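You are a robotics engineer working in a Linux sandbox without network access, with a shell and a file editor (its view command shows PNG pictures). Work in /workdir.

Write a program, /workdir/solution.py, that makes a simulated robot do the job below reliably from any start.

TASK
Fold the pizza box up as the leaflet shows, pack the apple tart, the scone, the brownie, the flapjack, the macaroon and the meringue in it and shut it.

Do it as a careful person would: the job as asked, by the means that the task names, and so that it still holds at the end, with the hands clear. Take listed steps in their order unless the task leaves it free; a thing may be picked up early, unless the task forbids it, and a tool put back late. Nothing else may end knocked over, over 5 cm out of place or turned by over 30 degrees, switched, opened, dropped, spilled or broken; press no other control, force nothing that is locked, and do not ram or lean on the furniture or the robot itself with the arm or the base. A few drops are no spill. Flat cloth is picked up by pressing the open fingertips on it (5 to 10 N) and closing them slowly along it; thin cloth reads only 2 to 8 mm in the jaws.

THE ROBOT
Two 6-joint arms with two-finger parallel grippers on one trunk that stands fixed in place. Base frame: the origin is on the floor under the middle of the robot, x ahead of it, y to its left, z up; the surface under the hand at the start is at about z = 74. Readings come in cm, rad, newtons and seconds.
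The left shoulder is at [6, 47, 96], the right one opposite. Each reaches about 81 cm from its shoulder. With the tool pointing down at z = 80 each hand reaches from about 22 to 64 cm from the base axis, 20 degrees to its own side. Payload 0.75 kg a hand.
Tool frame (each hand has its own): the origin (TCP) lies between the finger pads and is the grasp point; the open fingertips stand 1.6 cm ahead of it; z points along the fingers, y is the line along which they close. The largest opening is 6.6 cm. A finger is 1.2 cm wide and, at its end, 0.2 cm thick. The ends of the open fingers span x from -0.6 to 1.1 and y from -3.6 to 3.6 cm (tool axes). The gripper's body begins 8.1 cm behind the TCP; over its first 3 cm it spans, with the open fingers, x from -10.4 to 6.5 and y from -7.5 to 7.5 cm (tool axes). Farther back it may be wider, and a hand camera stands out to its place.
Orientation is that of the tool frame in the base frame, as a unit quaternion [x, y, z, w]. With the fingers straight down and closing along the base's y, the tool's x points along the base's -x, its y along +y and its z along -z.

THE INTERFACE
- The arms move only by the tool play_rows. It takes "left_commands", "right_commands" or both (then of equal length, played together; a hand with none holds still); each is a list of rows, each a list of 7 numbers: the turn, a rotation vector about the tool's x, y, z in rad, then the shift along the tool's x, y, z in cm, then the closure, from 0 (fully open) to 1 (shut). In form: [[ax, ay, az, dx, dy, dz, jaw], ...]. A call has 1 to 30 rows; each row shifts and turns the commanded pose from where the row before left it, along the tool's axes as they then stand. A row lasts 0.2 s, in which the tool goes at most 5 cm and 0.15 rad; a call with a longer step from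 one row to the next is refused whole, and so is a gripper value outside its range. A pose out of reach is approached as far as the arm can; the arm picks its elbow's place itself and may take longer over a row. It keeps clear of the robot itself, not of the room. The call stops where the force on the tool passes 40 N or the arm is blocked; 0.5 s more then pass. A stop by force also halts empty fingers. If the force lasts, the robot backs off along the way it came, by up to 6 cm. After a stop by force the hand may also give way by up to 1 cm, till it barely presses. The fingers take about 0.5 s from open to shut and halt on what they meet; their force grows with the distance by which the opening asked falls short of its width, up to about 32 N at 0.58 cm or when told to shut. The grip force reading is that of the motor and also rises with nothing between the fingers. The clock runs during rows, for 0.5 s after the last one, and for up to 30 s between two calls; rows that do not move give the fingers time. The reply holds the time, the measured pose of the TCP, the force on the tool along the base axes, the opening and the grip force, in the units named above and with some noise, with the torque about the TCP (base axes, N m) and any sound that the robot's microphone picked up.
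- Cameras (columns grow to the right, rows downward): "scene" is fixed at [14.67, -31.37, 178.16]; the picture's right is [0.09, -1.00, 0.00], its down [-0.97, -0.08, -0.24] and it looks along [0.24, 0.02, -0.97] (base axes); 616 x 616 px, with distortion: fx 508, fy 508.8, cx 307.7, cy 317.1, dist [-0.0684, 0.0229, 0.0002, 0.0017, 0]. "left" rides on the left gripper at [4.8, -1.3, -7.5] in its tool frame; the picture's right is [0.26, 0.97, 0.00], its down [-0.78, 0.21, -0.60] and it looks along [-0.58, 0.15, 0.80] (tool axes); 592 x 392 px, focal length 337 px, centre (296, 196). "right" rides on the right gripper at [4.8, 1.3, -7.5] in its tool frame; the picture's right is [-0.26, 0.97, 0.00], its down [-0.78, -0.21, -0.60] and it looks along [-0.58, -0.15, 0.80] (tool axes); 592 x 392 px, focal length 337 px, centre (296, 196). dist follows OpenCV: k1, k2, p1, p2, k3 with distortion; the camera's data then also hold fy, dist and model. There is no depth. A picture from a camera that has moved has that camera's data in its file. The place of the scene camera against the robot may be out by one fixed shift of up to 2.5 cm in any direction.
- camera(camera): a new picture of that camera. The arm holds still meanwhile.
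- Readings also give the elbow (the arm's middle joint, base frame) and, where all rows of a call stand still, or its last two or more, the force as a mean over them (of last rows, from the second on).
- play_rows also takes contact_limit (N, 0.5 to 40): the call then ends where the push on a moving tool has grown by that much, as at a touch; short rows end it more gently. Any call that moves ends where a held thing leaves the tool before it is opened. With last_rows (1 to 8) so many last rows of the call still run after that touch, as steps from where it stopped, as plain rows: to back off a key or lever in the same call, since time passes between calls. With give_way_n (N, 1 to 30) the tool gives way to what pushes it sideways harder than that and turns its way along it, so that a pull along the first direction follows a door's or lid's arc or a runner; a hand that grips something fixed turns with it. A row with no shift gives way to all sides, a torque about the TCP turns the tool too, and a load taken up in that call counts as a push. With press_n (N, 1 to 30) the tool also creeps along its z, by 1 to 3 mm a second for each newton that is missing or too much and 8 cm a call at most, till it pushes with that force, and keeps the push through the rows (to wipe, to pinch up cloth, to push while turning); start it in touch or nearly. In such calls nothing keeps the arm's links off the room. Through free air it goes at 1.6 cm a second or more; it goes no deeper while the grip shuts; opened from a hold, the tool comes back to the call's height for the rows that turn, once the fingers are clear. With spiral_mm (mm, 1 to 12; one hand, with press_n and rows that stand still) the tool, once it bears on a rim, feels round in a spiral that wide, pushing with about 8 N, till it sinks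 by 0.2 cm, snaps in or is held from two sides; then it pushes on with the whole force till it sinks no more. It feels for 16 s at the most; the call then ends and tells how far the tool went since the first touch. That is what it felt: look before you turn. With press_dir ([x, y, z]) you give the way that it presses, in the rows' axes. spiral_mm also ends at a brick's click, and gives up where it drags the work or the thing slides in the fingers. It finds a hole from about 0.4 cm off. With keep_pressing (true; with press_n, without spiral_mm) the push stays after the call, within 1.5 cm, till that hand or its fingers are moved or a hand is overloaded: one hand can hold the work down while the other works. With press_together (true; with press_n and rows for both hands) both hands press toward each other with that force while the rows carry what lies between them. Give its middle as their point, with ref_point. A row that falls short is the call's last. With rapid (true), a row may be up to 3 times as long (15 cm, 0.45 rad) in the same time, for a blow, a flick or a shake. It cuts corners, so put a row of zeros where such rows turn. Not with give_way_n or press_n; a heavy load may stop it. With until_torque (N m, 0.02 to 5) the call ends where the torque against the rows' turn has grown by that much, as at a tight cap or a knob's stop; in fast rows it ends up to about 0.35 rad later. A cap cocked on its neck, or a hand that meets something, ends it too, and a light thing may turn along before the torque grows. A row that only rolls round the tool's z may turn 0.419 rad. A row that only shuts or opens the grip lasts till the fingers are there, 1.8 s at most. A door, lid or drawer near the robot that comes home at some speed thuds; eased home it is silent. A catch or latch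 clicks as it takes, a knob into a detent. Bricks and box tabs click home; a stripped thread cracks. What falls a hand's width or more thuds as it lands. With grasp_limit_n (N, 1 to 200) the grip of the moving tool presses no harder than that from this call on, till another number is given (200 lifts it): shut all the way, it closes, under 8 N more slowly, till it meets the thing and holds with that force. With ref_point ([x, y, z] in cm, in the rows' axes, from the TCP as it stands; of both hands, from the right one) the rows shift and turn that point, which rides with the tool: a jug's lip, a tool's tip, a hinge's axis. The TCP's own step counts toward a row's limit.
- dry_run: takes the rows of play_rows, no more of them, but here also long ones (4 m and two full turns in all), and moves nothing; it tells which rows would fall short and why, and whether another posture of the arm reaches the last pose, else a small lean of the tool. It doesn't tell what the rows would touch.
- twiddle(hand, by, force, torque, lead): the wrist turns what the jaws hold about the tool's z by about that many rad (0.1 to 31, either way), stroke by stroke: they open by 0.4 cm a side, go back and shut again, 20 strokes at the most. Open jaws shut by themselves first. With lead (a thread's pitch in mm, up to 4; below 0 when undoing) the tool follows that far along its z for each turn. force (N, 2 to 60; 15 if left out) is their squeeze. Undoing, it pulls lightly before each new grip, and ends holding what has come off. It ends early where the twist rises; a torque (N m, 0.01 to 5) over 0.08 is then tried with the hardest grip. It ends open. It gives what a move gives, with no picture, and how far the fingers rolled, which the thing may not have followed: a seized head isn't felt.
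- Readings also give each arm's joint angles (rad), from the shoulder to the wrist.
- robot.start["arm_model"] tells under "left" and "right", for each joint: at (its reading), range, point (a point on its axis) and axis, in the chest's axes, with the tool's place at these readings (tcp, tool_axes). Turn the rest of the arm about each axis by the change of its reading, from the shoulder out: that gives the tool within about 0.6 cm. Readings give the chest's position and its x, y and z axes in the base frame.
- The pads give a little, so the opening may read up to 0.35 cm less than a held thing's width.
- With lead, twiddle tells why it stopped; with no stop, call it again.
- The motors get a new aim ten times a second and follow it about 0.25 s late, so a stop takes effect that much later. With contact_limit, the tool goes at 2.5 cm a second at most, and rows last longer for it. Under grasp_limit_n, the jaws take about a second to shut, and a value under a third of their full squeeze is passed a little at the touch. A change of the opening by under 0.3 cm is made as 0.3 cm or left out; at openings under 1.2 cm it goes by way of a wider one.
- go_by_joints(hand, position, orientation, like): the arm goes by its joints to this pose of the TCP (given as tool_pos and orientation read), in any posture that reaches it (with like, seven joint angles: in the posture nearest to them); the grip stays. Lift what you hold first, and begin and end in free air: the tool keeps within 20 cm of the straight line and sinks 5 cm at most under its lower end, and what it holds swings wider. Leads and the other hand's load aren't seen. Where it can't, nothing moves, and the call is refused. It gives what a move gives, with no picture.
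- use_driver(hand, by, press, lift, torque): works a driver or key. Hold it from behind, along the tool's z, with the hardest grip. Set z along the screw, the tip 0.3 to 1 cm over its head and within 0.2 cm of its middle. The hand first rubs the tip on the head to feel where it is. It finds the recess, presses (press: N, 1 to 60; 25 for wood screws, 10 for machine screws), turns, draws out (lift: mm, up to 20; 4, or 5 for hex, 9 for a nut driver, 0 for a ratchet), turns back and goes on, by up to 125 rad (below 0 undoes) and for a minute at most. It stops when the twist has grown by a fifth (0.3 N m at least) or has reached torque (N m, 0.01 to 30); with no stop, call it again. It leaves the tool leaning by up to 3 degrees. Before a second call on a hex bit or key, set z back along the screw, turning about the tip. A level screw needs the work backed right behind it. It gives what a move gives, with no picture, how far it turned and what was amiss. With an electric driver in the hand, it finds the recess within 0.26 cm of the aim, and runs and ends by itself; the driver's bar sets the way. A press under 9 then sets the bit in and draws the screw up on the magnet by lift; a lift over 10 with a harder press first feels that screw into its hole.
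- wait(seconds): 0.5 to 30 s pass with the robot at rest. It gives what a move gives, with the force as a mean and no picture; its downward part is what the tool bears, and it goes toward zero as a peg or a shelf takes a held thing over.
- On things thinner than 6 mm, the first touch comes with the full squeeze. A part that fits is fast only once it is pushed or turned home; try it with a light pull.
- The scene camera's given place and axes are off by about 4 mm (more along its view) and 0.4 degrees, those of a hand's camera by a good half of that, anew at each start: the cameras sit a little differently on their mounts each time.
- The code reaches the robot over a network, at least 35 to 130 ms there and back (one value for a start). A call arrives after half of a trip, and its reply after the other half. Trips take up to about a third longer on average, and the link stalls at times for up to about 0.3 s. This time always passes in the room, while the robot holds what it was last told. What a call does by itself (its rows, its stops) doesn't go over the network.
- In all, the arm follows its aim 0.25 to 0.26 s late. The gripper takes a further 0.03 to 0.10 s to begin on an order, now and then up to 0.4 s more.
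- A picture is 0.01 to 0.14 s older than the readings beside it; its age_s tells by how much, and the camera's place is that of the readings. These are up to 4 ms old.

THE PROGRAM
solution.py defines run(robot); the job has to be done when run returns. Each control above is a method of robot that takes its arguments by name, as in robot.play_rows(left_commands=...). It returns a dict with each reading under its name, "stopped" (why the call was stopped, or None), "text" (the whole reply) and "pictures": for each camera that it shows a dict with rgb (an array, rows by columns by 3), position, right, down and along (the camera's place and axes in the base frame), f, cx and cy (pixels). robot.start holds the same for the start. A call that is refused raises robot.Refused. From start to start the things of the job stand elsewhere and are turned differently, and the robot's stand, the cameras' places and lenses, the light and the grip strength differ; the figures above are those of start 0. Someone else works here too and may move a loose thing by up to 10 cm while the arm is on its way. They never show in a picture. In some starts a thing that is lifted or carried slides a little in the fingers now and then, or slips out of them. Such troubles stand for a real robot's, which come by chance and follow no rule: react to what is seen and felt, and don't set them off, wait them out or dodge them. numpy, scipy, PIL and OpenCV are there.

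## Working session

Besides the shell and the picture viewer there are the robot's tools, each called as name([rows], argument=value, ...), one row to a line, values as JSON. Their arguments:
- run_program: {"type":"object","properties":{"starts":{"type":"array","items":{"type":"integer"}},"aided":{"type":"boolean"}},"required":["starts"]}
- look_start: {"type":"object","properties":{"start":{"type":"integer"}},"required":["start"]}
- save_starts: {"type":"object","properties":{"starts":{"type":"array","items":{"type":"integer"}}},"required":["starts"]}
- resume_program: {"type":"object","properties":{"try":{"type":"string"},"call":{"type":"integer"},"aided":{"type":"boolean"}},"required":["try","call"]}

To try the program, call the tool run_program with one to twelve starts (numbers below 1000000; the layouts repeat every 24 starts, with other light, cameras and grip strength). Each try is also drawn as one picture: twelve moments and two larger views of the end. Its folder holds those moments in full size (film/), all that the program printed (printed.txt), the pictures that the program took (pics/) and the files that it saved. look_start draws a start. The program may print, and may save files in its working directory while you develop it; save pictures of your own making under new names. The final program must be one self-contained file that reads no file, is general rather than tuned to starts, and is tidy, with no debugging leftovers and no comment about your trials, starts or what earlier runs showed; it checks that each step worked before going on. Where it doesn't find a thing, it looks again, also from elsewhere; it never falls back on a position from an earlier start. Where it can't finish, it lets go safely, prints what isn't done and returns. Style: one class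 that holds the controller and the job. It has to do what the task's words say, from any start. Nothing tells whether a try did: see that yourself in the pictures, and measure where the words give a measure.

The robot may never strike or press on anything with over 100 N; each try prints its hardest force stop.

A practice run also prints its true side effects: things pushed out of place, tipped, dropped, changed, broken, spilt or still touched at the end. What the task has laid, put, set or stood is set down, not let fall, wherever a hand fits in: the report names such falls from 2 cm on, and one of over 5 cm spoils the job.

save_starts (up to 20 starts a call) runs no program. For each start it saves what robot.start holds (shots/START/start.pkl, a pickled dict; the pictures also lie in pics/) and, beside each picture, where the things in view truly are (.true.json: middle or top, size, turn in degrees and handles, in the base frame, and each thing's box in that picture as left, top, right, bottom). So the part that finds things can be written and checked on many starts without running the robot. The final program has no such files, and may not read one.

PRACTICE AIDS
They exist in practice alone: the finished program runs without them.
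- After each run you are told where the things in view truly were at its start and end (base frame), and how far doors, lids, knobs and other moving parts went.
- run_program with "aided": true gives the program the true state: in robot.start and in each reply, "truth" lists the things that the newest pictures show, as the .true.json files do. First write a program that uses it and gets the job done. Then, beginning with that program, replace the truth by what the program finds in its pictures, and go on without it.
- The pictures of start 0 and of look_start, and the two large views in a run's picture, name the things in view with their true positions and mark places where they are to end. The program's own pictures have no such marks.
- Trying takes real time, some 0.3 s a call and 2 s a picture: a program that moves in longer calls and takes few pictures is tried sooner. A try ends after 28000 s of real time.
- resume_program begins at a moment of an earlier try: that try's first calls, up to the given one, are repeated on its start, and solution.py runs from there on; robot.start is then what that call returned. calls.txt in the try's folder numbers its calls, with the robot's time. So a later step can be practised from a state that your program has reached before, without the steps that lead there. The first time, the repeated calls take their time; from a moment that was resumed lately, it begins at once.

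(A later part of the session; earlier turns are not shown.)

```bash
cd /workdir; cat src/e_pack.py
```

```text
    # ---------------------------------------------------------------- seeing the pastries

    def tone_map(self, view, near, radius, height, cell):
        """The picture laid flat at a height, as the logarithms of brightness, red / green and green / blue."""
        steps = np.arange(-round(radius / cell), round(radius / cell) + 1) * cell
        ground = near + np.stack([*np.meshgrid(steps, steps, indexing="ij"), np.full((len(steps),) * 2, height)], axis=-1)
        red, green, blue = np.moveaxis(sample(view.colours, view.pixels(ground)), -1, 0)
        tones = np.dstack([(red + green + blue) / 3, red - green, green - blue])
        tones[(ground[..., 0] < 22) | (ground[..., 0] > 71) | ((ground - view.place) @ view.axes[:, 2] < 1)] = math.nan
        return cv2.GaussianBlur(tones, (3, 3), 0.7)

    def table_tone(self, view):
        tones = self.tone_map(view, vec(46, -15, TABLE), 45, 0, 0.5).reshape(-1, 3)
        tones = tones[tones[:, 0] > np.nanpercentile(tones[:, 0], 90) - 0.6]
        warmth = tones[:, 1] + tones[:, 2]
        return np.median(tones[warmth < np.percentile(warmth, 20) + 0.12], axis=0) * (0, 1, 1)

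    def match_pastry(self, view, table, kind, near, radius, cell, yaws):
        """The pastry within radius of a place that fits the picture best, by its outline and its colour."""
        tones, margin = self.tone_map(view, near, radius + 3.6, kind.rim_height, cell), round(3.6 / cell)
        size = len(tones) - 2 * margin
        slopes = np.nan_to_num(np.gradient(tones / np.float32((1.0, 0.4, 0.45)), cell, axis=(0, 1)))
        edges = [np.tanh(np.linalg.norm(slopes[0] * cosd(out) + slopes[1] * sind(out), axis=-1) / 0.6) for out in range(0, 180, 15)]
        edges = [cv2.GaussianBlur(edge - 0.5 * edges[number - 6], (0, 0), 0.1 / cell) for number, edge in enumerate(edges)]

        def mean_at(points):
            return np.mean([layer[x:x + size, y:y + size] for layer, point in points
                            for x, y in [np.round(point[:2] / cell).astype(int) + margin]], axis=0)

        rim, smooth = Pastry(kind._replace(round=True), near).rim(), cv2.blur(np.nan_to_num(tones - table), (3, 3))
        seen = mean_at((smooth, point * part) for point, _ in rim[::2] for part in (0.3, 0.65))
        seen[..., 0] -= mean_at((smooth[..., 0], 3.4 * unit(point)) for point, _ in rim)
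        tint = vec(0, *kind.colour[1:])
        gap, way = seen - kind.colour, unit(tint)
        misfit = (gap[..., 0] / 0.3) ** 2 + (gap @ way / (0.06 + 0.2 * tint @ way)) ** 2 + (gap @ np.cross(X, way) / (0.05 + 0.07 * tint @ way)) ** 2
        found = []
        for yaw in yaws:
            scores = mean_at((edges[round(out / 15) % 12], point) for point, out in Pastry(kind, near, yaw).rim()) / (1 + (misfit / 7) ** 2)
            best = np.unravel_index(scores.argmax(), scores.shape)
            found.append(Pastry(kind, near + vec(*np.subtract(best, size // 2) * cell, 0), yaw, float(scores.max())))
        return max(found, key=lambda pastry: pastry.score)

    def spot_pastry(self, view, name, near, radius):
        """What looks most like the named pastry in a picture, within radius of a place."""
        kind, table = KINDS[name], self.table_tone(view)
        rough = self.match_pastry(view, table, kind, near, radius, 0.2, (0,) if kind.round else range(0, 180, 10))
        best = self.match_pastry(view, table, kind, rough.spot, 0.5, 0.07, (0,) if kind.round else rough.yaw + np.arange(-8, 9, 2))
        return best._replace(score=rough.score)

    def survey(self):
        """Finds the loose pastries: with the scene camera and, where that leaves a doubt, with the right hand's."""
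        def views():
            yield self.find_box(self.yaw + np.arange(-45, 46, 3))[0]
            for focus in (vec(x, y, TABLE) for y in (0, -18, -40) for x in (54, 36)):
                roll = turn(UP, heading(focus - shoulder("right")))
                tries = (self.view_of(focus, roll @ turn(Y, -lean) @ DOWN, "right", 24) for lean in (-12, 0, 12, 24))
                yield from itertools.islice(filter(None, tries), 1)

        seen, found = [], {}
        for view in views():
            seen += [(name, self.spot_pastry(view, name, vec(46, -22, TABLE), 42)) for name in KINDS]
            found = {}
            for name, pastry in sorted(seen, key=lambda one: -one[1].score):
                if (name not in found and pastry.score > (0.62 if name in self.packed else 0.38)
                        and all(other.distance(pastry.spot) > 0.5 for other in found.values())):
                    found[name] = pastry
            if all(name in self.packed or name in found and found[name].score > 0.55 for name in KINDS):
                break
        self.loose = {name: pastry for name, pastry in found.items() if np.abs(self.on_box(pastry.spot)).max() > 9}
        self.packed = {name: self.on_box(found[name].spot) if name in found else self.packed[name]
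                       for name in {*found, *self.packed} - {*self.loose}}

    def sight_pastries(self, view, hand, count):
        """The pastries' rims in the picture of an arm that has been measured by only so many others."""
        points, pixels, normals = [], [], []
        for name, known in self.loose.items():
            seen = self.spot_pastry(view, name, known.spot, 6 if count < 2 else 2.5)
            rim = np.array([point for point, _ in known.rim()]) + known.kind.rim_height * UP
            if seen.score > 0.58:
                middle = view.pixels(seen.spot + rim.mean(0))
                points += [self.on_box(known.spot + point) for point in rim]
                pixels += list(view.pixels(seen.spot + rim))
                normals += [unit(pixel - middle) / 3 for pixel in view.pixels(seen.spot + rim)]
        return Fit((), {}, float(len(points) > 24), *map(np.array, (points, pixels, normals)))

    # ---------------------------------------------------------------- packing

    def grasp_axes(self, jaw, tilt):
        """The hand's axes with the jaws closing along the heading jaw and the fingers tilted about that line."""
        return turn(UP, jaw - 90) @ turn(Y, -tilt) @ DOWN

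    def grasp_place(self, spot, axes):
        """The TCP's place for a pastry that stands at spot, with the fingertips' lowest corner just over its foot."""
        height = max(0.6 * axes[2, 0], -1.1 * axes[2, 0]) - TIP * axes[2, 2] + 0.45
        return vec(*(spot - axes[:, 2] * (1.2 - height) / axes[2, 2] - 0.25 * axes[:, 0])[:2], spot[2] + height)

    def reachable(self, place, axes, hand):
        """Whether the arm gets there, and 7 cm higher, without being stretched out or near a joint's stop."""
        postures = [self.posture(place + UP * up, axes, hand) for up in (0, 7)]
        return all(joint_margin(q) > 0.1 and q[2] > 0.42 and q[4] > 0.15 for q in postures)

    def best_grasp(self, name, hands, tilts):
        """The cheapest way to take a loose pastry with room for the fingers, or None."""
        pastry, found = self.loose[name], []
        ways = ([(jaw, pastry.kind.width) for jaw in range(-180, 180, 15)] if pastry.kind.round else
                [(pastry.yaw + quarter, pastry.kind.width if quarter % 180 else pastry.kind.length) for quarter in (0, 90, 180, 270)])
        for hand, (jaw, width) in itertools.product(hands, ways):
            for tilt in tilts:
                axes = self.grasp_axes(jaw, tilt)
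                if self.reachable(self.grasp_place(pastry.spot, axes), axes, hand):
                    fingers = [pastry.spot + axes @ vec(0, side * min(OPEN, width + 2) / 2, -back) for side in (-1, 1) for back in (0, 3)]
                    room = min([self.loose[other].distance(finger) for other in self.loose if other != name for finger in fingers] + [2.0])
                    askew = abs(wrap(jaw - 90 - heading(pastry.spot - shoulder(hand))))
                    found.append(Grasp(tilt + 20 * (2 - room) ** 2 + askew / 15 + 12 * (width > 5) + 4 * (hand == "left"), hand, jaw, tilt, width))
                    break
        return min(found, default=None)

    def holds(self, grasp):
        return abs(self.opening(grasp.hand) - grasp.width + 0.2) < 0.9

    def pick(self, name, grasp):
        """Takes a pastry gently, after a close look at it; tells whether it is in the jaws."""
        hand, pastry, wide = grasp.hand, self.loose[name], min(OPEN, grasp.width + 2.1)
        axes = self.grasp_axes(grasp.jaw, grasp.tilt)
        self.park("left" if hand == "right" else "right")
        self.travel(self.grasp_place(pastry.spot, axes) + axes @ vec(2.2, 0, -7), axes, hand, opening=OPEN, floor=9)
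        self.pause(0.5)
        seen = self.spot_pastry(self.view(hand), name, pastry.spot, 2.4)
        self.tell(f'close look {name} {seen.score:.2f} {seen.spot - pastry.spot}', hand)
        if seen.score < 0.38 or np.linalg.norm(seen.spot - pastry.spot) > 2:
            return False
        axes = turn(UP, 0 if pastry.kind.round else np.clip(wrap(seen.yaw - pastry.yaw, 90), -12, 12)) @ axes
        place = self.grasp_place(seen.spot, axes)
        self.settle(place + 3 * UP, axes, hand, opening=wide)
        self.move(aim(place, axes), hand=hand, step=1.0)
        self.tell('astride', hand)
        self.grip(0, hand, grasp_limit_n=3)
        self.tell('gripped', hand)
        return self.holds(grasp)

    def carry(self, grasp, spot, jaw):
        """Carries the held pastry low over the table and sets it down at a spot; tells whether it got there."""
        hand, (start, start_axes) = grasp.hand, self.pose(grasp.hand)
        axes = self.grasp_axes(jaw, grasp.tilt)
        place = self.grasp_place(spot, axes)
        place[2] = start[2] + spot[2] - TABLE
        stages = [(place, 3.2)]
        if spot[2] > TABLE:
            stages = [(self.centre + 19 * unit((start - self.centre) * (1, 1, 0)) + (start[2] - TABLE) * UP, 3.2), (place, 6.2)]
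        for to, clear in stages:
            for _ in range(3):
                if not self.holds(grasp) or self.travel(to + clear * UP, axes, hand, floor=to[2] + clear - TABLE):
                    break
        self.tell('over', hand)
        there = self.holds(grasp) and np.linalg.norm((self.pose(hand)[0] - place)[:2]) < 1.5
        if there:
            self.move(aim(place + UP, axes), hand=hand, step=1.5)
            self.move(aim(place, axes), hand=hand, step=0.4)
            self.tell('down', hand)
            there = self.holds(grasp)
            self.grip(self.opening(hand) + 1.1, hand)
            self.shift(6.2 * UP, hand, step=1.5)
        return there

    def free_place(self, places, taken, wanted):
        """The first of the places that is as far as wanted from all taken ones, else the farthest."""
        return max(places, key=lambda place: min([wanted] + [np.linalg.norm(np.subtract(place, other[:2])) for other in taken]))

    def fetch(self, name):
        """Puts a pastry in the box or, if it lies too far off for that, nearer to it; tells whether all went as meant."""
        near = self.best_grasp(name, ["right"], range(0, 16, 3))
        grasp = near if near and near.cost < 45 else self.best_grasp(name, HANDS, range(15, 46, 3))
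        if grasp is None:
            raise Unfinished(f"the {name} is out of reach")
        if not self.pick(name, grasp):
            return False
        pastry = self.loose.pop(name)
        if grasp.hand == "right" and grasp.tilt <= 15:
            cell = self.free_place([*CELLS, *itertools.product(range(-6, 7), range(-5, 6))], self.packed.values(), 5.3)
            done = self.carry(grasp, self.at(*cell, CARD), self.yaw - 90)
            self.packed.update({name: vec(*cell, 0)} if done else {})
            return done
        spot = vec(*self.free_place([(x, y) for y in (-2, -6, 2) for x in (36, 31, 40)], [other.spot for other in self.loose.values()], 9), TABLE)
        jaw = heading(spot - shoulder(grasp.hand)) + 90
        self.loose[name] = pastry._replace(spot=spot, yaw=pastry.yaw + jaw - grasp.jaw)
        return self.carry(grasp, spot, jaw)

    def put_down(self, hand):
        """Lowers what a hand may still hold to the table, opens the jaws and lifts the hand."""
        place, axes = self.pose(hand)
        if self.closure[hand] == 1 and self.opening(hand) > 2:
            self.move(aim(vec(*place[:2], self.grasp_place(vec(0, 0, TABLE + CARD), axes)[2]), axes), hand=hand, step=0.8, contact_limit=12)
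        self.grip(min(OPEN, self.opening(hand) + 1.5), hand)
        self.shift(max(TABLE + 9 - self.pose(hand)[0][2], 0) * UP, hand, step=1.5)

    def pack(self):
        """Packs the pastries, those nearest to the right arm first."""
        self.survey()
        self.calibrate("left", 6, [self.on_box(pastry.spot)[:2] for pastry in self.loose.values()] or [(0, 0)], self.sight_pastries)
        for _ in range(24):
            name = min(self.loose, key=lambda name: np.linalg.norm(self.loose[name].spot - shoulder("right")), default=None)
            if name is None or not self.fetch(name):
                for hand in HANDS:
                    self.put_down(hand)
                self.survey()
                if not self.loose:
                    break
        missing = [name for name in KINDS if name not in self.packed]
        if missing:
            raise Unfinished("not packed: " + ", ".join(missing))
```

```bash
cd /workdir; cat src/c_see.py
```

```text
    # ---------------------------------------------------------------- seeing the box

    def at(self, x, y, z=0.0):
        return self.centre + turn(UP, self.yaw) @ vec(x, y, z)

    def on_box(self, point):
        return (point - self.centre) @ turn(UP, self.yaw)

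    def camera_pose(self, q, hand, errors):
        (place, axes), mount = true_pose(q, hand, errors), self.mount[hand]
        return {"place": place + axes @ (mount.place + errors[11:14]), "axes": axes @ spin(errors[14:]) @ mount.axes}

    def view(self, camera):
        view = pinhole(self.robot.camera(camera=camera)["pictures"][camera])
        if camera == "scene":
            return view._replace(**self.scene_pose)
        return view._replace(**self.camera_pose(self.joints(camera), camera, self.errors[camera]))

    def view_of(self, focus, axes, hand, height):
        """A picture of a point, taken with the hand's axes as given and the fingertips this high; None if out of reach."""
        sight = axes @ unit(vec(-0.4, -0.1 * mirror(hand), 0.9))
        camera = axes @ self.mount[hand].place
        place = focus - camera - sight * (TABLE + height + TIP + camera[2] - focus[2]) / -sight[2]
        q = self.posture(place, axes, hand)
        if joint_margin(q) < 0.12 or q[2] < 0.35 or q[4] < 0.2 or place[0] < 26:
            return None
        self.travel(place, axes, hand, opening=OPEN, floor=min(height, self.headroom()))
        self.pause(0.5)
        return self.view(hand)

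    def headroom(self):
        """The height over the table at which the TCP passes over the box."""
        frames = panel_frames(self.angles)
        return max(9.5, self.folded(frames, np.arange(len(RIM_PANEL)), RIM_PLACE)[:, 2].max() + 4)

    def card_distance(self, view, frames, pixels):
        """How far from the camera the rays through these pixels meet the folded card."""
        rays, nearest = view.rays(pixels), np.full(len(pixels), np.inf)
        for name, (axes, shift) in frames.items():
            start, way, (corners, _, normals) = (view.place - shift) @ axes, rays @ axes, EDGES[name]
            for face in (0, CARD):
                distance = (face - start[2]) / np.where(np.abs(way[:, 2]) < 1e-6, 1e-6, way[:, 2])
                inside = ((start + way * distance[:, None]) @ normals.T <= np.sum(corners * normals, axis=1)).all(axis=1)
                nearest = np.where(inside & (distance > 0), np.minimum(nearest, distance), nearest)
        return nearest

    def folded(self, frames, which, points, shifted=True):
        axes, shifts = (np.array(part)[RIM_PANEL[which]] for part in zip(*frames.values()))
        return np.einsum("nij,nj->ni", axes, points) + shifts * shifted

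    def outline(self, view, angles):
        """The rim points that show as edges: their numbers, flat places, pixels and normals, and which have the table behind them."""
        frames, every = panel_frames(angles), np.arange(len(RIM_PANEL))
        places = self.folded(frames, every, RIM_PLACE)
        pixels = view.pixels(places)
        along, outward, face = (view.pixels(places + self.folded(frames, every, way, False)) - pixels for way in
                                (0.1 * np.cross(RIM_NORMAL, UP), 0.1 * RIM_NORMAL, np.tile(CARD * UP, (len(every), 1))))
        normals = along[:, ::-1] * (1, -1) / (np.linalg.norm(along, axis=1, keepdims=True) + 1e-9)
        normals *= np.where(np.sum(normals * outward, axis=1, keepdims=True) < 0, -1, 1)
        upper = np.sum(normals * face, axis=1, keepdims=True) > 0
        pixels, distance = pixels + upper * face, np.linalg.norm(places - view.place, axis=1)
        size = vec(*view.colours.shape[1::-1])
        which = np.flatnonzero((np.abs(pixels - size / 2) < size / 2 - 4).all(axis=1))
        step = normals[which] * view.f / distance[which, None]
        before, behind, beyond = (self.card_distance(view, frames, pixels[which] + step * cm) - distance[which]
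                                  for cm in (-0.06, 0.1, 0.45))
        shown = (before > -1) & (behind > 1.2) & (beyond > 1.2)
        which = which[shown]
        return (which, RIM_PLACE[which] + upper[which] * CARD * UP, pixels[which], normals[which],
                np.isinf(behind[shown]) & np.isinf(beyond[shown]))

    def edge_layers(self, view):
        """How yellow and how bright each pixel is; what the black fingers hide is left out."""
        red, green, blue = np.moveaxis(view.colours, -1, 0)
        layers = np.dstack([1.7 * green - blue - 0.7 * red, (red + green) / 2])
        dark = ((red < np.percentile(red, 85) - 1.05) & (layers[..., 0] < np.percentile(layers[..., 0], 85))).astype(np.uint8)
        fingers = cv2.dilate(cv2.morphologyEx(dark, cv2.MORPH_OPEN, np.ones((9, 9), np.uint8)), np.ones((9, 9), np.uint8))
        layers[fingers > 0] = math.nan
        return layers

    def edge_strength(self, layers, pixels, normals, on_table, reach):
        """How much of an edge there is at each whole pixel from -reach to reach along the normals."""
        steps = np.arange(-reach - 2, reach + 3)[None, :, None]
        profile = np.mean([sample(layers, (pixels + side * normals[:, ::-1] * (1, -1))[:, None] + steps * normals[:, None])
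                           for side in (-2, 0, 2)], axis=0)
        drop = (profile[:, :-4] + profile[:, 1:-3] - profile[:, 3:-1] - profile[:, 4:]) / 2
        return np.where(on_table[:, None], drop[..., 0] / 0.15, np.abs(drop[..., 1]) / 0.3)

    def fit_box(self, view, pivot, pose, angles, free, doubt, reaches, unknown=()):
        """Moves the box and the free creases till the model's edges lie on those of the picture.

        pose is the box's (axes, origin); it tips about the pivot. doubt is how far off the pose (cm, degrees) and each
        free crease may be. Panels that hang on an unknown crease are left out."""
        layers, change = self.edge_layers(view), np.zeros(len(doubt))

        def changed(by):
            tip = spin(np.radians(vec(*by[3:5], 0)))
            return ((tip @ turn(UP, by[5]) @ pose[0], pivot + tip @ (pose[1] + by[:3] - pivot)),
                    {**angles, **{name: angles[name] + more for name, more in zip(free, by[6:])}})

        def offsets(by):
            to_pose, to_angles = changed(by)
            moved = view.seen_from(*to_pose).pixels(self.folded(panel_frames(to_angles), which, places))
            return np.sum((moved - pixels) * normals, axis=1)

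        for reach in reaches:
            now_pose, now_angles = changed(change)
            which, places, pixels, normals, on_table = self.outline(view.seen_from(*now_pose), now_angles)
            if len(which) < 20:
                return Fit(pose, angles, 0.0, *np.zeros((3, 0)))
            strength = self.edge_strength(layers, pixels, normals, on_table, reach)
            clear = np.isfinite(strength[:, reach]) & ~hanging_on(unknown)[RIM_PANEL[which]]
            strength = np.nan_to_num(strength)
            best = np.argmax(strength[:, 1:-1] * (1 - 0.4 * np.linspace(-1, 1, 2 * reach - 1) ** 2), axis=1) + 1
            before, peak, after = (strength[np.arange(len(best)), best + side] for side in (-1, 0, 1))
            found = best - reach + np.clip((after - before) / np.maximum(4 * peak - 2 * before - 2 * after, 1e-3), -1, 1)
            weight = np.clip((peak - 0.25) / 0.35, 0, 1) * clear * np.where(on_table | (reach < 10), 1, 0.1)
            here = offsets(change)
            slopes = np.column_stack([(offsets(change + 0.01 * one) - here) / 0.01 for one in np.eye(len(doubt))])
            step = np.zeros(len(doubt))
            for scale in np.geomspace(reach, max(reach / 6, 0.8), 6):
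                robust = weight / (1 + ((found - here - slopes @ step) / scale) ** 2) / (4 * scale ** 2 + 4)
                step = np.linalg.solve(slopes.T @ (slopes * robust[:, None]) + np.diag(doubt ** -2.0),
                                       slopes.T @ (robust * (found - here)) - change / doubt ** 2)
            change += step
        matched = clear & (peak > 0.35) & (np.abs(found - here - slopes @ step) < 1.6)
        self._debug = pixels, normals, on_table, clear, matched, found - here - slopes @ step, which
        pose, angles = changed(change)
        return Fit(pose, angles, np.sum(matched & on_table) / (np.sum(clear & on_table) + 12),
                   self.folded(panel_frames(angles), which, places)[matched],
                   (pixels + found[:, None] * normals)[matched], normals[matched])

    def agreement(self, view, layers, angles):
        """How well the picture bears out the edges that the box would show with these crease angles."""
        _, _, pixels, normals, on_table = self.outline(view, angles)
        strength = self.edge_strength(layers, pixels, normals, on_table, 3) * (1 - np.linspace(-0.7, 0.7, 7) ** 2)
        return float(np.nansum(np.clip(strength.max(axis=1), 0, 0.8) - 0.3))

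    def best_angles(self, view, layers, angles, free):
        """The agreement and the crease angles that fit the picture best, tried crease by crease."""
        for name, (least, most) in [*free.items()] * min(len(free), 2):
            tries = [{**angles, name: angle} for angle in np.arange(least, most + 1, 3.0)]
            angles = max(tries, key=lambda one: self.agreement(view, layers, one))
        return self.agreement(view, layers, angles), angles

    def read_box(self, view, focus, free, guesses):
        """The box's pose, and the angles of the free creases within their ranges, from a picture of a hand's camera."""
        layers, fits, doubt = self.edge_layers(view), [], vec(0.4, 0.4, 0.08, 0.15, 0.15, 1, *[5] * len(free))
        for off, rough in [(0 * X, True), *((0.4 * off, False) for off in NEAR), *((off, True) for off in NEAR[1:])]:
            pose = self.fit_box(view, focus, (turn(UP, self.yaw), self.centre + off), self.angles, [],
                                doubt[:6] * (vec(4, 4, 1, 1, 1, 4) if rough else 1), (40, 24, 12, 6, 4)[2 - 2 * rough:], free).pose
            _, angles = max((self.best_angles(view.seen_from(*pose), layers, {**self.angles, **guess}, free) for guess in guesses),
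                            key=lambda found: found[0])
            fit = self.fit_box(view, focus, pose, angles, list(free), doubt, (6, 4, 4))
            if all(least - 7 < fit.angles[name] < most + 7 for name, (least, most) in free.items()):
                fits.append(fit)
                if fit.quality > 0.72:
                    break
        return max(fits, key=lambda fit: fit.quality, default=fit._replace(quality=0.0))

    def look(self, x, y, facing, free=(), guesses=({},), hand="right", height=17):
        """Measures the box anew, looking at its point (x, y) along the heading facing (in its own frame) or from elsewhere."""
        missed = 0
        for lean, more, higher in itertools.product((0, 15, 30), (0, 180, 45, -45, 90, -90), (0, 6)):
            focus, ahead = self.at(x, y), turn(UP, self.yaw + facing + more) @ X
            axes = turn(np.cross(unit(focus - shoulder(hand)), UP), lean) @ turn(UP, heading(ahead)) @ DOWN
            view = self.view_of(focus - 4 * ahead, axes, hand, height + higher)
            if view is None:
                continue
            fit = self.read_box(view, focus, dict(free), guesses)
            if self.accept(view, fit, focus, free):
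                return self.adopt(fit)
            missed += 1
            if missed > 7:
                break
            if missed % 3 == 1 and self.closure["left"] < 1:
                self.find_box(self.yaw + np.arange(-45, 46, 3))
        raise Unfinished("the box could not be made out")

    def accept(self, view, fit, focus, free):
        return fit.quality > 0.55

    def search_box(self, view, yaws):
        """Finds the box anywhere on the table in a picture of the scene camera."""
        cell, half = 0.5, 84
        ground = np.stack([*np.meshgrid(np.arange(20, 80, cell), np.arange(-80, 30, cell), indexing="ij")], axis=-1)
        wide = np.pad(ground, ((half, half), (half, half), (0, 0)), "reflect", reflect_type="odd")
        yellow = sample(self.edge_layers(view)[..., 0], view.pixels(np.dstack([wide, np.full(wide.shape[:2], TABLE)])))
        card = np.nan_to_num(np.clip((yellow - np.nanpercentile(yellow[half:-half, half:-half], 30)) / 0.2, 0, 1), nan=0.3)
        seen = view.seen_from(turn(UP, self.yaw), self.centre)
        _, _, pixels, normals, on_table = self.outline(seen, self.angles)
        rays = [seen.rays((pixels + side * normals * seen.f / np.linalg.norm(seen.place))[on_table]) for side in (-0.8, 0.8)]
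        inside, outside = (seen.place - way * seen.place[2] / way[:, 2:] for way in rays)
        found = []
        for yaw in yaws:
            pattern = np.zeros((2 * half + 1, 2 * half + 1), np.float32)
            for points, sign in ((inside, 1), (outside, -1)):
                cells = np.clip(np.round((points @ turn(UP, yaw).T)[:, :2] / cell).astype(int), -half, half) + half
                np.add.at(pattern, tuple(cells.T), sign)
            scores = cv2.matchTemplate(card, pattern, cv2.TM_CCORR)
            found.append((scores.max(), yaw, *ground[np.unravel_index(scores.argmax(), scores.shape)]))
        _, yaw, x, y = max(found)
        centre = vec(x, y, TABLE)
        return self.fit_box(view, centre, (turn(UP, yaw), centre), self.angles, [], vec(1, 1, 1, 0.05, 0.05, 3), (8, 5, 4))

    def adopt(self, fit):
        self.centre, self.yaw, self.angles = vec(*fit.pose[1][:2], TABLE), heading(fit.pose[0][:, 0]), fit.angles

    def find_box(self, yaws):
        """Looks for the box with the scene camera, with the arms out of its way; returns the picture and the fit."""
        for hand in HANDS:
            self.park(hand)
        for _ in range(3):
            view = self.view("scene")
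            fit = self.search_box(view, yaws)
            if fit.quality > 0.4:
                self.adopt(fit)
                return view, fit
        raise Unfinished("the box was not found")

    def sight_box(self, view, hand, count):
        """The box's edges in the picture of an arm that has been measured by only so many others."""
        doubt = vec(1.5, 1.5, 0.7, 4, 4, 5) / min(1 + count, 3)
        return max((self.fit_box(view, self.fingertip(0, hand), (turn(UP, self.yaw), self.centre + off), self.angles, [], doubt,
                                 (40, 24, 12, 6, 4, 4)) for off in ([0 * X] if count else NEAR)), key=lambda fit: fit.quality)

    def calibrate(self, hand, wanted, foci, sight):
        """Learns how far an arm and its camera are from their readings, from pictures of known things at these foci."""
        sightings, missed = [], 0

        def misfit(unknown):
            errors, (x, y, yaw) = unknown[:-3] * ARM_DOUBT, unknown[-3:]
            pose = turn(UP, self.yaw + yaw), self.centre + vec(x, y, 0)
            gaps = [np.sum((self.mount[hand]._replace(**self.camera_pose(q, hand, errors)).seen_from(*pose).pixels(fit.points)
                            - fit.pixels) * fit.normals, axis=1) for q, fit in sightings]
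            return np.concatenate([*(np.arcsinh(gap) / 2 for gap in gaps), unknown[:-3], unknown[-3:] / (2 if hand == "right" else 0.01)])

        for number in range(600):
            focus = self.at(*foci[number % len(foci)])
            roll = heading(focus - shoulder(hand)) + wrap(137.5 * number, 250)
            lean = turn(turn(UP, 97 * number) @ X, (0, 25, 12)[number % 3])
            view = self.view_of(focus, lean @ turn(UP, roll) @ DOWN, hand, (24, 15, 20, 13)[number % 4] if sightings else 26)
            if view is None:
                continue
            fit = sight(view, hand, len(sightings))
            self.tell(f"calibrate {number} quality {fit.quality:.2f} n {len(fit.points)}", hand)
            if fit.quality < 0.55:
                missed += 1
                if missed > 10:
                    break
                if missed % 3 == 0 and hand == "right":
                    self.find_box(np.arange(0, 360, 3))
                    sightings = []
                continue
            sightings.append((self.joints(hand), fit))
            unknown = np.concatenate([self.errors[hand] / ARM_DOUBT, np.zeros(3)])
            unknown = optimize.least_squares(misfit, unknown).x
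            self.errors[hand] = unknown[:-3] * ARM_DOUBT
            self.centre, self.yaw = self.centre + vec(*unknown[-3:-1], 0), self.yaw + unknown[-1]
            if len(sightings) == wanted:
                return
        if len(sightings) < 3:
            raise Unfinished(f"the {hand} hand's camera made out too little")

    def take_bearings(self):
        """Finds the flat blank and measures the right arm and the scene camera against it."""
        self.find_box(np.arange(0, 360, 3))
        self.calibrate("right", 8, ((0, 12), (0, -14), (8, 14), (-8, -12), (8, -12), (-8, 14), (0, 30)), self.sight_box)
        centre, yaw = self.centre, self.yaw
        view, fit = self.find_box(yaw + np.arange(-45, 46, 3))
        if np.linalg.norm(self.centre - centre) < 4.5 and abs(wrap(self.yaw - yaw)) < 3:
            seen = view.seen_from(*fit.pose)
            self.scene_pose = {"place": centre + turn(UP, yaw) @ seen.place, "axes": turn(UP, yaw) @ seen.axes}
            self.centre, self.yaw = centre, yaw
```

```bash
cd /workdir; cat src/d_fold.py
```

```text
    # ---------------------------------------------------------------- moves that fold card

    def crease(self, name):
        """A point of a panel's crease on the table, the way out along the flat panel, and the panel's width."""
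        (x, y), out, width = PANELS[name].crease, PANELS[name].out, PANELS[name].width
        self.origin = vec(x, y, 0)
        return self.at(x, y), turn(UP, self.yaw + out) @ X, width

    def stance(self, hinge, out, least, most):
        """The hand's axes across a crease that keep the joints off their limits while it rolls from least to most.

        Also tells which finger is the outer one, how far the tip's corner hangs down and how far the roll can go."""
        axis, best = np.cross(out, UP), None
        for lean, outer in itertools.product((0, 8, -8, 16, -16, 24, -24), (1, -1)):
            axes = turn(out, lean) @ np.column_stack([np.cross(UP, outer * out), outer * out, -UP])
            q, worst, reached = None, 0.25, least
            for roll in np.linspace(least, most, 16):
                rolled = turn(axis, roll) @ axes
                q = self.posture(hinge + 2 * rolled[:, 1] * outer - 0.5 * rolled[:, 2], rolled, near=q)
                if joint_margin(q) < 0.1:
                    break
                worst, reached = min(worst, joint_margin(q), abs(q[4]) - 0.08), roll
            score = reached / 50 + worst - abs(lean) * 1e-3
            if best is None or score > best[0]:
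                best = score, axes, outer, max(0.6 * axes[2, 0], -1.1 * axes[2, 0]), reached
        return best[1:]

    def finger_aim(self, tip, axes, finger, opening, push=0.0, closing=None):
        """The waypoint that puts one fingertip (or with 0 their middle) at tip."""
        return aim(tip - axes @ vec(0, finger * opening / 2, TIP), axes, opening if closing is None else closing, push)

    def persist(self, *waypoints, hand="right", **options):
        """A loaded move that goes on where it is cut short only because the card has shifted in the jaws."""
        for _ in range(4):
            if self.move(*waypoints, hand=hand, loaded=True, **options):
                return True
            if "left the tool" not in (self.reading["stopped"] or ""):
                break
            place, axes = self.pose(hand)
            gaps = [np.linalg.norm(w[0] - place) + 5 * np.linalg.norm(rotvec(axes.T @ w[1])) for w in waypoints]
            waypoints = waypoints[int(np.argmin(gaps)):]
        return False

    def pivot(self, out, finger, push, roll=0.0, opening=None, closing=None, slide=0.0, gain=0.7, rate=2.5, **options):
        """Rolls the hand and changes its opening about a fingertip that presses with the given push.

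        With closing the jaws are told to close without the hand making up for it."""
        bias, now, tip = self.feel(), self.opening(), self.fingertip(finger)
        _, axes, felt = self.goal["right"]
        to = now if opening is None else opening
        count, way = math.ceil(max(abs(roll) / rate, abs(to - now) / 0.4, 1)), []
        for part in np.arange(1, count + 1) / count:
            goal = self.finger_aim(tip + out * slide * part, turn(np.cross(out, UP), roll * part) @ axes, finger,
                                   now + (to - now) * part, felt + (push - felt) * gain * min(1, 2 * part))
            way.append(aim(*goal[:2], closing if opening is None else goal[2], goal[3]))
        return self.move(*way, way[-1], way[-1], loaded=True, bias=bias, swing=8, **options)

    def overloaded(self):
        return "force" in (self.reading["stopped"] or "")

    def bearing(self, out):
        """Where the table's push on the fingertips acts: from -0.5 at the inner tip to 0.5 at the outer one."""
        force, moment = self.force(), np.array(self.reading["right_moment"])
        return (100 * moment @ np.cross(out, UP) - TIP * force @ out) / max(force[2], 5.0) / self.opening()

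    def held_angle(self, hinge, out, width, outer):
        """The angle at which the outer finger holds a panel: by its edge or, once it leans past the finger, by its face."""
        tip, across = self.fingertip(outer) - hinge - UP * CARD / 2, outer * self.pose()[1][:, 1]
        if tip @ across < 0:
            return math.degrees(math.atan2(tip[2], tip @ out)) - 1.5
        return math.degrees(math.atan2(across[2], across @ out) + math.acos(min((tip @ across + 0.33) / width, 1)))

    def prise(self, name, angle, to=100, width=None):
        """Raises a flat or low panel: one fingertip pins the card behind the crease, the other lifts the panel's edge."""
        hinge, out, own_width = self.crease(name)
        axes, outer, heel, most = self.stance(hinge, out, -8, 48)
        width = width or own_width
        reach = width * cosd(angle)
        wide, axes = min(OPEN, reach + 1.9), turn(np.cross(out, UP), -7) @ axes

        def grasp(rolled):
            stage = 2 * angle + 1.25 * rolled
            down, squeeze = np.interp(stage, (16, 40, 70), (28, 21, 16)), np.interp(stage, (14, 24, 36, 56), (19, 15, 10, 6))
            return -down * UP - min(0.42 * down, 0.65 * squeeze * cosd(rolled)) * out, float(squeeze)

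        tip = hinge + out * (reach + min(0.8, (OPEN - reach) / 2))
        above = self.finger_aim(tip + UP * (heel + 0.8), axes, outer, wide)
        self.travel(above[0] + UP * (1 + width * sind(angle)), axes, opening=wide, floor=self.headroom())
        self.settle(*above[:2])
        self.shift(-0.7 * UP, step=0.5)
        (push, pinch), rolled = grasp(0), -2
        self.pivot(out, outer, -8 * UP, gain=1)
        light = push * (0.35, 0.35, 0.85)
        self.pivot(out, outer, light, gain=0.85, roll=1.5)
        for _ in range(14):
            self.tell(f'level {math.degrees(math.asin(outer*self.pose()[1][2,1])):.1f} b {self.bearing(out):.2f}')
            level = self.bearing(out) < 0.25 and self.force()[2] > 8
            if level or self.overloaded() or abs((self.fingertip(outer) - tip) @ out) > 1.5:
                break
            self.pivot(out, outer, light, roll=0.7 + angle / 50)
        for force, limit in ((light, 7), (push, pinch)):
            if level and not self.overloaded():
                self.pivot(out, -outer, force, closing=min(reach - 0.3, self.opening() - 0.8), grasp_limit_n=limit)
        self.tell(f'pinch b {self.bearing(out):.2f}')
        hinge = hinge + out * ((self.fingertip(outer) - hinge) @ out - reach + 0.12)
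        while level and rolled < most - 1 and not self.overloaded() and (self.reading["right_gripper_force"] > 2.5 or angle > 15):
            missing = to - self.held_angle(hinge, out, width, outer)
            if missing < 2.5:
                break
            roll = min(np.interp(rolled + angle, (0, 8, 25), (1.5, 3, 6)), most - rolled, max(missing / 1.5, 2))
            rolled += roll
            push, pinch = grasp(rolled)
            self.pivot(out, -outer, push, roll=roll, closing=self.opening() - np.clip(0.07 * missing, 0.35, 0.8), grasp_limit_n=pinch)
            self.tell(f'rolled {rolled:.0f} held {self.held_angle(hinge, out, width, outer):.0f}')
        self.pivot(out, -outer, -8 * UP, closing=min(OPEN, self.opening() + 0.8))
        self.pivot(out, -outer, -8 * UP, roll=min(0, 6 - rolled), opening=OPEN, rate=7, grasp_limit_n=200)
        self.shift(0.4 * out + UP * (2.5 + width * sind(angle + 20)), step=1.5)
        self.tell('off')

    def pin(self, hinge, out, inset, stance, over):
        """Comes down astride a crease and presses the inner fingertip on the card that far behind it."""
        axes, outer, heel, _ = stance
        tip = hinge - inset * out + UP * (CARD + heel)
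        above = self.finger_aim(tip + UP * (over + 0.8), axes, -outer, OPEN)
        self.travel(above[0] + UP, axes, opening=OPEN, floor=self.headroom())
        self.settle(*above[:2])
        self.move(self.finger_aim(tip + 0.4 * UP, axes, -outer, OPEN), self.finger_aim(tip, axes, -outer, OPEN, 5), step=0.8)
        self.pivot(out, -outer, -18 * UP - 3 * out, gain=0.9)

    def fold_over(self, name, angle, to, lean=45, width=None, rise=0.0):
        """Folds a half-raised panel by closing the jaws on it, with one fingertip pinning the card behind its crease.

        rise is how high over that crease the panel's own begins."""
        hinge, out, own_width = self.crease(name)
        stance = _, outer, _, lean = self.stance(hinge, out, -3, lean)
        width = width or own_width
        inset = min(OPEN - 0.75 - max(width * cosd(angle), 0) - rise / 2, width + 0.3 - 1.5 * rise)

        def gap(fold, roll):
            if fold < 90 + roll:
                return width * cosd(fold - roll) + CARD / 2 * sind(fold - roll) + (rise - CARD / 2) * sind(roll) + inset * cosd(roll)
            return (inset * sind(fold) + CARD / 2 * (1 + cosd(fold)) - rise * cosd(fold)) / sind(fold - roll)

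        def farthest(fold):
            return min(fold, lean + math.degrees(math.acos(max((0.3 - inset * cosd(lean)) / width, -1))))

        roomy = inset > 0.7 * width
        to = farthest(to if roomy else min(to, 130))
        self.pin(hinge, out, inset, stance, rise + width * sind(angle))
        self.tell(f'down inset {inset:.1f} to {to:.0f} lean {lean:.0f}')
        push, upright = -22 * UP - 2 * out, min(to, 90 + lean)
        for third in (1, 2, 3):
            self.pivot(out, -outer, push, roll=lean / 3, rate=5, grasp_limit_n=20,
                       opening=min(OPEN, gap(angle + (upright - angle) * third / 3, lean * third / 3)))
        if to > upright:
            self.pivot(out, -outer, push, opening=gap(to, lean))
        for _ in range(2 * roomy):
            inset, held = (hinge - self.fingertip(-outer)) @ out, self.held_angle(hinge + rise * UP, out, width, outer)
            self.tell(f'fold {to:.0f} held {held:.0f}')
            if gap(held, lean) - gap(farthest(to), lean) > 0.12 and not self.overloaded():
                self.pivot(out, -outer, push, opening=self.opening() + gap(farthest(to), lean) - gap(held, lean))
        self.pause(1.5)
        self.tell('folded')
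        self.pivot(out, -outer, push / 2, roll=-lean / 2, opening=min(OPEN, inset + 2.2), rate=7, grasp_limit_n=200)
        self.pivot(out, -outer, push / 3, roll=-lean / 2, opening=OPEN, rate=7)
        self.shift(UP * (width + 1.5), step=1.5)
        self.tell('off')

    def take_side(self, name, along):
        """Grips a standing side by its faces; returns the pose of the hand."""
        hinge, out, width = self.crease(name)
        hinge, angle = hinge + turn(UP, self.yaw) @ Y * along, self.angles[name]
        axes = self.stance(hinge, out, angle - 90, 0)[0]
        rolled = turn(np.cross(out, UP), angle - 90)
        above, astride = (self.finger_aim(hinge + rolled @ UP * radius, rolled @ axes, 0, 2.4) for radius in (width + 1, width - 2.1))
        self.travel(*above[:2], opening=2.4, floor=self.headroom())
        self.move(astride, step=1.5)
        self.tell('astride')
        self.grip(0, grasp_limit_n=200)
        self.tell('gripped')
        return astride[:2]

    def slide_box(self, name, x, y, yaw):
        """Slides the box to a place by one of its standing sides, turning it only once it is well on its way."""
        place, axes = self.take_side(name, along=1.0 if self.packed else 4.0)
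        change, goal, way = wrap(yaw - self.yaw), vec(x, y, TABLE), []
        for shifted, turned in ((0.3, 0), (0.6, 0.15), (0.85, 0.45), (1, 0.75), (1, 1)):
            spun = turn(UP, change * turned)
            way.append(aim(self.centre + (goal - self.centre) * shifted + spun @ (place - self.centre), spun @ axes, 0))
        if self.opening() < 0.6:
            self.persist(*way, step=1.0, swing=2.5)
        self.tell('carried')
        now, now_axes = self.pose()
        spun = turn(UP, heading(now_axes[:, 1]) - heading(axes[:, 1]))
        self.centre = vec(*(now + spun @ (self.centre - place))[:2], TABLE)
        self.yaw += heading(spun[:, 0])
        self.move(*[aim(now, now_axes, 2.4)] * 2, aim(now + 5 * UP, now_axes), loaded=True, step=1.5)

    def swing_ear(self, name, to):
        """Takes an ear by its faces and swings it in about its upright crease, pressing the box down so that it stays."""
        side, end = (1 if "right" in name else -1), (1 if "back" in name else -1)
        self.origin = vec(9.65 * side, 9.82 * end, 0)
        box, lean, angle = turn(UP, self.yaw), min(self.angles[PANELS[name].parent], 90), self.angles[name]
        up = box @ vec(side * cosd(lean), 0, sind(lean))
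        hinge, along = self.at(*PANELS[name].crease, CARD / 2), box @ Y * end

        def holding(fold, opening, finger, height=2.9, force=0.0):
            reach = turn(up, fold * side * end) @ along
            axes = np.column_stack([finger * reach, np.cross(-up, finger * reach), -up])
            return self.finger_aim(hinge + reach * (4.2 - 0.25 * finger) + up * height, axes, 0, opening, force)

        def margin(finger):
            middle = self.posture(*holding((angle + to) / 2, 0, finger)[:2])
            return min(joint_margin(self.posture(*holding(fold, 0, finger)[:2], near=middle)) for fold in folds)

        folds, rest, height = np.linspace(angle, to, 24), 0.65 * (to - 14), 2.9
        finger = max((1, -1), key=margin)
        self.travel(*holding(angle, 3, finger, 6)[:2], opening=3, floor=self.headroom())
        self.move(holding(angle, 3, finger), step=1.5)
        self.tell('astride')
        self.grip(0, grasp_limit_n=200)
        self.tell('gripped')
        for chunk in ([angle], *np.array_split(folds[1:], 5), [to] * 8, *np.array_split(np.linspace(to, rest, 11)[1:], 2)):
            self.persist(*(holding(fold, 0, finger, height, 9) for fold in chunk))
            height = float(np.clip(height + 0.025 * (self.force()[2] - 9), 2.3, 3.0))
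            self.tell(f'ear {chunk[-1]:.0f} {height:.2f}')
        self.move(holding(rest, 2.5, finger, height, 5), *[holding(rest, 2.5, finger)] * 2, holding(rest, 2.5, finger, 6.5),
                  loaded=True, step=1.5)
        self.tell('off')

    def crease_wall_top(self, pinch):
        """Creases the narrow wall top: with the front wall pinned, the outer fingertip drags the standing inner wall up."""
        hinge, out, _ = self.crease("wall top")
        stance = _, outer, _, _ = self.stance(hinge, out, -8, 16)
        slope = self.angles["wall top"] + self.angles["inner wall"]
        inset = min(OPEN - 1.0 - PANELS["inner wall"].width * cosd(slope), 1.8)
        self.pin(hinge, out, inset, stance, 0.7 + PANELS["inner wall"].width * sind(slope))
        self.tell(f'down inset {inset:.1f}')
        self.pivot(out, -outer, -20 * UP - 4 * out, roll=-1, opening=inset + 2.4, grasp_limit_n=12)
        self.pivot(out, -outer, -20 * UP - 4 * out, roll=-3, opening=inset + 1.0)
        push, first = -29 * (UP + 0.27 * out), None
        for squeeze, most in ((pinch, 13), (pinch + 2, 8)):
            self.pivot(out, -outer, push, gain=0.9)
            self.pivot(out, -outer, push, closing=self.opening() - 0.8, grasp_limit_n=15)
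            first, rolled = first or self.opening(), 0
            self.tell('pinched')
            while rolled < most and first - self.opening() < 0.5 and not self.overloaded():
                rolled += 2.2
                self.pivot(out, -outer, push, roll=2.2, closing=self.opening() - 0.8, grasp_limit_n=squeeze)
                self.tell(f'lift {rolled:.0f}')
            if most < 13 or first - self.opening() > 0.5 or self.overloaded() or (hinge - self.fingertip(-outer)) @ out < inset - 0.7:
                break
            for _ in range(2):
                self.pivot(out, -outer, -22 * UP - 2 * out, roll=-rolled / 2, opening=inset + 1.5, grasp_limit_n=20)
            self.pivot(out, -outer, push, opening=inset + 1.0)
        self.pivot(out, -outer, -8 * UP, roll=4 - rolled, opening=4.5, grasp_limit_n=200)
        self.shift(7 * UP, step=1.5)
        self.tell('off')

    def roll_in(self):
        """Drags the front wall upright by the foot of the inner wall, rolls that down over the ears and slides its tabs home.

        The box slides along under the hand: only the friction that the fingertip's push gives it holds the wall up."""
        hinge, out, _ = self.crease("front wall")
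        axes, outer, heel, _ = self.stance(hinge - 3 * out, out, -27, 8)
        wall, clicks = self.angles["front wall"], self.clicks

        def leading(inward, height, opening=4.8, roll=27, push=0.0):
            return self.finger_aim(hinge - inward * out + UP * (height + heel), turn(np.cross(out, UP), -roll) @ axes, -outer, opening, push)

        inward, height = 2.75 - 5 * cosd(wall), 3.0 + 5 * sind(wall)
        above = leading(inward - 1.2, height + 1.8)
        self.travel(above[0] + UP, above[1], opening=4.8, floor=self.headroom())
        self.settle(*above[:2])
        self.move(leading(inward, height), step=0.5, grasp_limit_n=25)
        self.tell('on')
        for point in ROLL_IN:
            for _ in range(4):
                self.persist(leading(*point), step=0.4)
                self.tell(f'lever {point}')
                jammed = self.overloaded() or self.force()[2] > 6 + point[-1]
                if not jammed:
                    break
                self.move(aim(self.pose()[0] + 0.35 * UP, self.pose()[1]), loaded=True)     # a dragged ear springs back
                self.tell('relieve')
            if jammed and self.fingertip(-outer)[2] > TABLE + heel + point[1] + 1.1:
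                break
        else:
            for _ in range(3):
                self.grip(0, grasp_limit_n=25)
                self.tell('pinch')
                self.pivot(out, 0, -2 * UP, roll=-8, closing=0)         # lifts the tabs where they drag on the base
                self.tell('rocked')
                if self.opening() < 1.05:
                    break
                self.pivot(out, 0, -2 * UP, roll=8, closing=0, grasp_limit_n=4)
            for squeeze in (17, 13, 10, 8, 6):
                if self.clicks < clicks + 2 and self.fingertip(0)[2] > TABLE + heel + 0.8 and not self.overloaded():
                    self.pivot(out, 0, -31 * UP, closing=0, gain=0.9, grasp_limit_n=squeeze)
                    self.tell(f'slide {squeeze}')
        self.centre = self.centre - out * max((hinge - self.fingertip(outer)) @ out, 0)
        self.pivot(out, 0, -5 * UP, closing=OPEN, gain=1, grasp_limit_n=200)
        self.tell('open')
        self.shift(6 * UP)
        self.tell('off')

    def seat_front(self):
        """Presses on the wall top with both fingertips till the tabs are home in their slots."""
        hinge, out, _ = self.crease("front wall")
        axes, _, heel, _ = self.stance(hinge, np.cross(UP, out), -3, 3)
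        top = hinge - 0.4 * out + UP * (5.5 + heel) - 0.25 * axes[:, 0]
        above = self.finger_aim(top + UP, axes, 0, OPEN)
        self.travel(*above[:2], opening=OPEN, floor=self.headroom())
        self.settle(*above[:2])
        self.move(self.finger_aim(top, axes, 0, OPEN, 4), step=0.4)
        for force in (10, 18, 26, 31, 31):
            if not self.overloaded():
                self.pivot(out, 0, -force * UP, gain=0.9)
                self.tell(f'press {force}')
        self.pivot(out, 0, -3 * UP, gain=1)
        self.shift(4 * UP)
        self.tell('off')

    # ---------------------------------------------------------------- the steps of the leaflet

    def look_along(self, name, free, guesses=({},)):
        """Looks along a crease, with the hand turned as it works there."""
        hinge, out, _ = self.crease(name)
        facing = heading(-self.stance(hinge, out, -8, 48)[0][:, 0]) - self.yaw
        self.look(*self.on_box(hinge + 2 * out)[:2], facing, free, guesses)

    def stand_up(self, name, least, fold, lean=45):
        """Creases a panel so far that it stays at an angle of least or more by itself."""
        self.look_along(name, {})
        for _ in range(9):
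            angle = self.angles[name]
            if angle >= least:
                return
            if angle < 33:
                self.prise(name, max(angle, 0), to=min(fold, 105))
            else:
                self.fold_over(name, angle, fold, lean)
                fold, least = (fold + 3, least - 2) if angle > 0.8 * least else (fold, least)
            self.look_along(name, {name: (0, 72) if angle < 33 else (45, 108)})
        raise Unfinished(f"the {name} does not stay up")

    def move_box(self, side, x, y, yaw, within=2.0):
        """Slides the box to a place unless it is near it; tells whether it had to."""
        for attempt in range(4):
            if np.linalg.norm(self.centre[:2] - (x, y)) < within and abs(wrap(self.yaw - yaw)) < 2 + within:
                return attempt > 0
            self.slide_box(side, x, y, yaw)
            self.look_along(side, {side: (60, 105)})
        raise Unfinished("the box could not be slid into reach")

    def fold_sides(self):
        first, second = SIDES if self.centre[0] > 43 else SIDES[::-1]
        self.stand_up(first, 90, 160)
        self.move_box(first, *WORK_PLACE)
        self.stand_up(second, 90, 160)

    def fold_ears(self, end, least, fold):
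        for side in ("right", "left"):
            name = f"{side} {end} ear"
            x, y = PANELS[name].crease
            for attempt in range(5):
                self.move_box("right side", *WORK_PLACE, within=6)
                self.look(x, y, 180, {name: (45, 108) if attempt else (-54, 12), f"{side} side": (75, 99)})
                if self.angles[name] > least - 3 * attempt:
                    break
                self.swing_ear(name, fold + 3 * attempt)
            else:
                raise Unfinished(f"the {name} does not stay folded")

    def crease_front(self):
        """Creases the inner wall, the wall top and the front wall in turn."""
        self.look_along("front wall", {})
        for attempt in range(7):
            if self.angles["inner wall"] > 39 - attempt:
                break
            self.prise("inner wall", max(self.angles["inner wall"], 0), to=88)
            self.look_along("front wall", {"inner wall": (0, 57)})
        else:
            raise Unfinished("the inner wall could not be raised")
        for attempt in range(9):
            wall, slope = self.angles["front wall"], self.angles["wall top"] + self.angles["inner wall"]
            if wall > 36:
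                return
            if wall > 10 or (slope > 85 and attempt):
                self.prise("front wall", max(wall, 0), to=92, width=5.3)
                self.look_along("front wall", {"front wall": (0, 51), "inner wall": (-39, 60)})
                continue
            if slope > 64 and attempt:
                self.fold_over("wall top", slope, 146 + 6 * attempt, width=4.9, rise=WALL_TOP)
            else:
                self.crease_wall_top(min(18 + attempt, 22))
            self.angles["wall top"] = 48.0
            self.look_along("front wall", {"inner wall": (-39, 60)})
        raise Unfinished("the front wall could not be raised")

    def lock_front(self):
        """Rolls the front wall and the inner wall over the ears and seats the tabs."""
        clicks, rolled = self.clicks, dict.fromkeys(FRONT, 90.0)
        loose = {"front wall": (15, 96), "inner wall": (12, 120)}
        for _ in range(8):
            wall = self.angles["front wall"]
            if wall > 80:
                self.seat_front()
            elif wall < 36:
                self.prise("front wall", wall, to=92, width=5.3)
            elif not self.move_box("right side", *WORK_PLACE, within=7):
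                self.roll_in()
                self.angles.update(rolled)
                self.find_box(self.yaw + np.arange(-12, 13, 3))
            self.look_along("front wall", loose, (rolled, {"wall top": 48.0, "inner wall": 45.0}))
            if self.angles["front wall"] > 80 and self.clicks > clicks + 1 and wall > 80:
                self.angles.update(rolled, **{name: 90.0 for name in (*SIDES, "right front ear", "left front ear")})
                return
        raise Unfinished("the front wall is not locked")

    def fold_box(self):
        """Does the leaflet's steps up to those that shut the box."""
        self.fold_sides()
        self.fold_ears("front", 82, 156)
        self.crease_front()
        self.lock_front()
        self.fold_ears("back", 84, 158)
        for name, least, fold, lean in (("right wing", 90, 158, 45), ("left wing", 90, 158, 45), ("flap", 62, 124, 35)):
            self.move_box("right side", *WORK_PLACE, within=6)
            self.stand_up(name, least, fold, lean)
```

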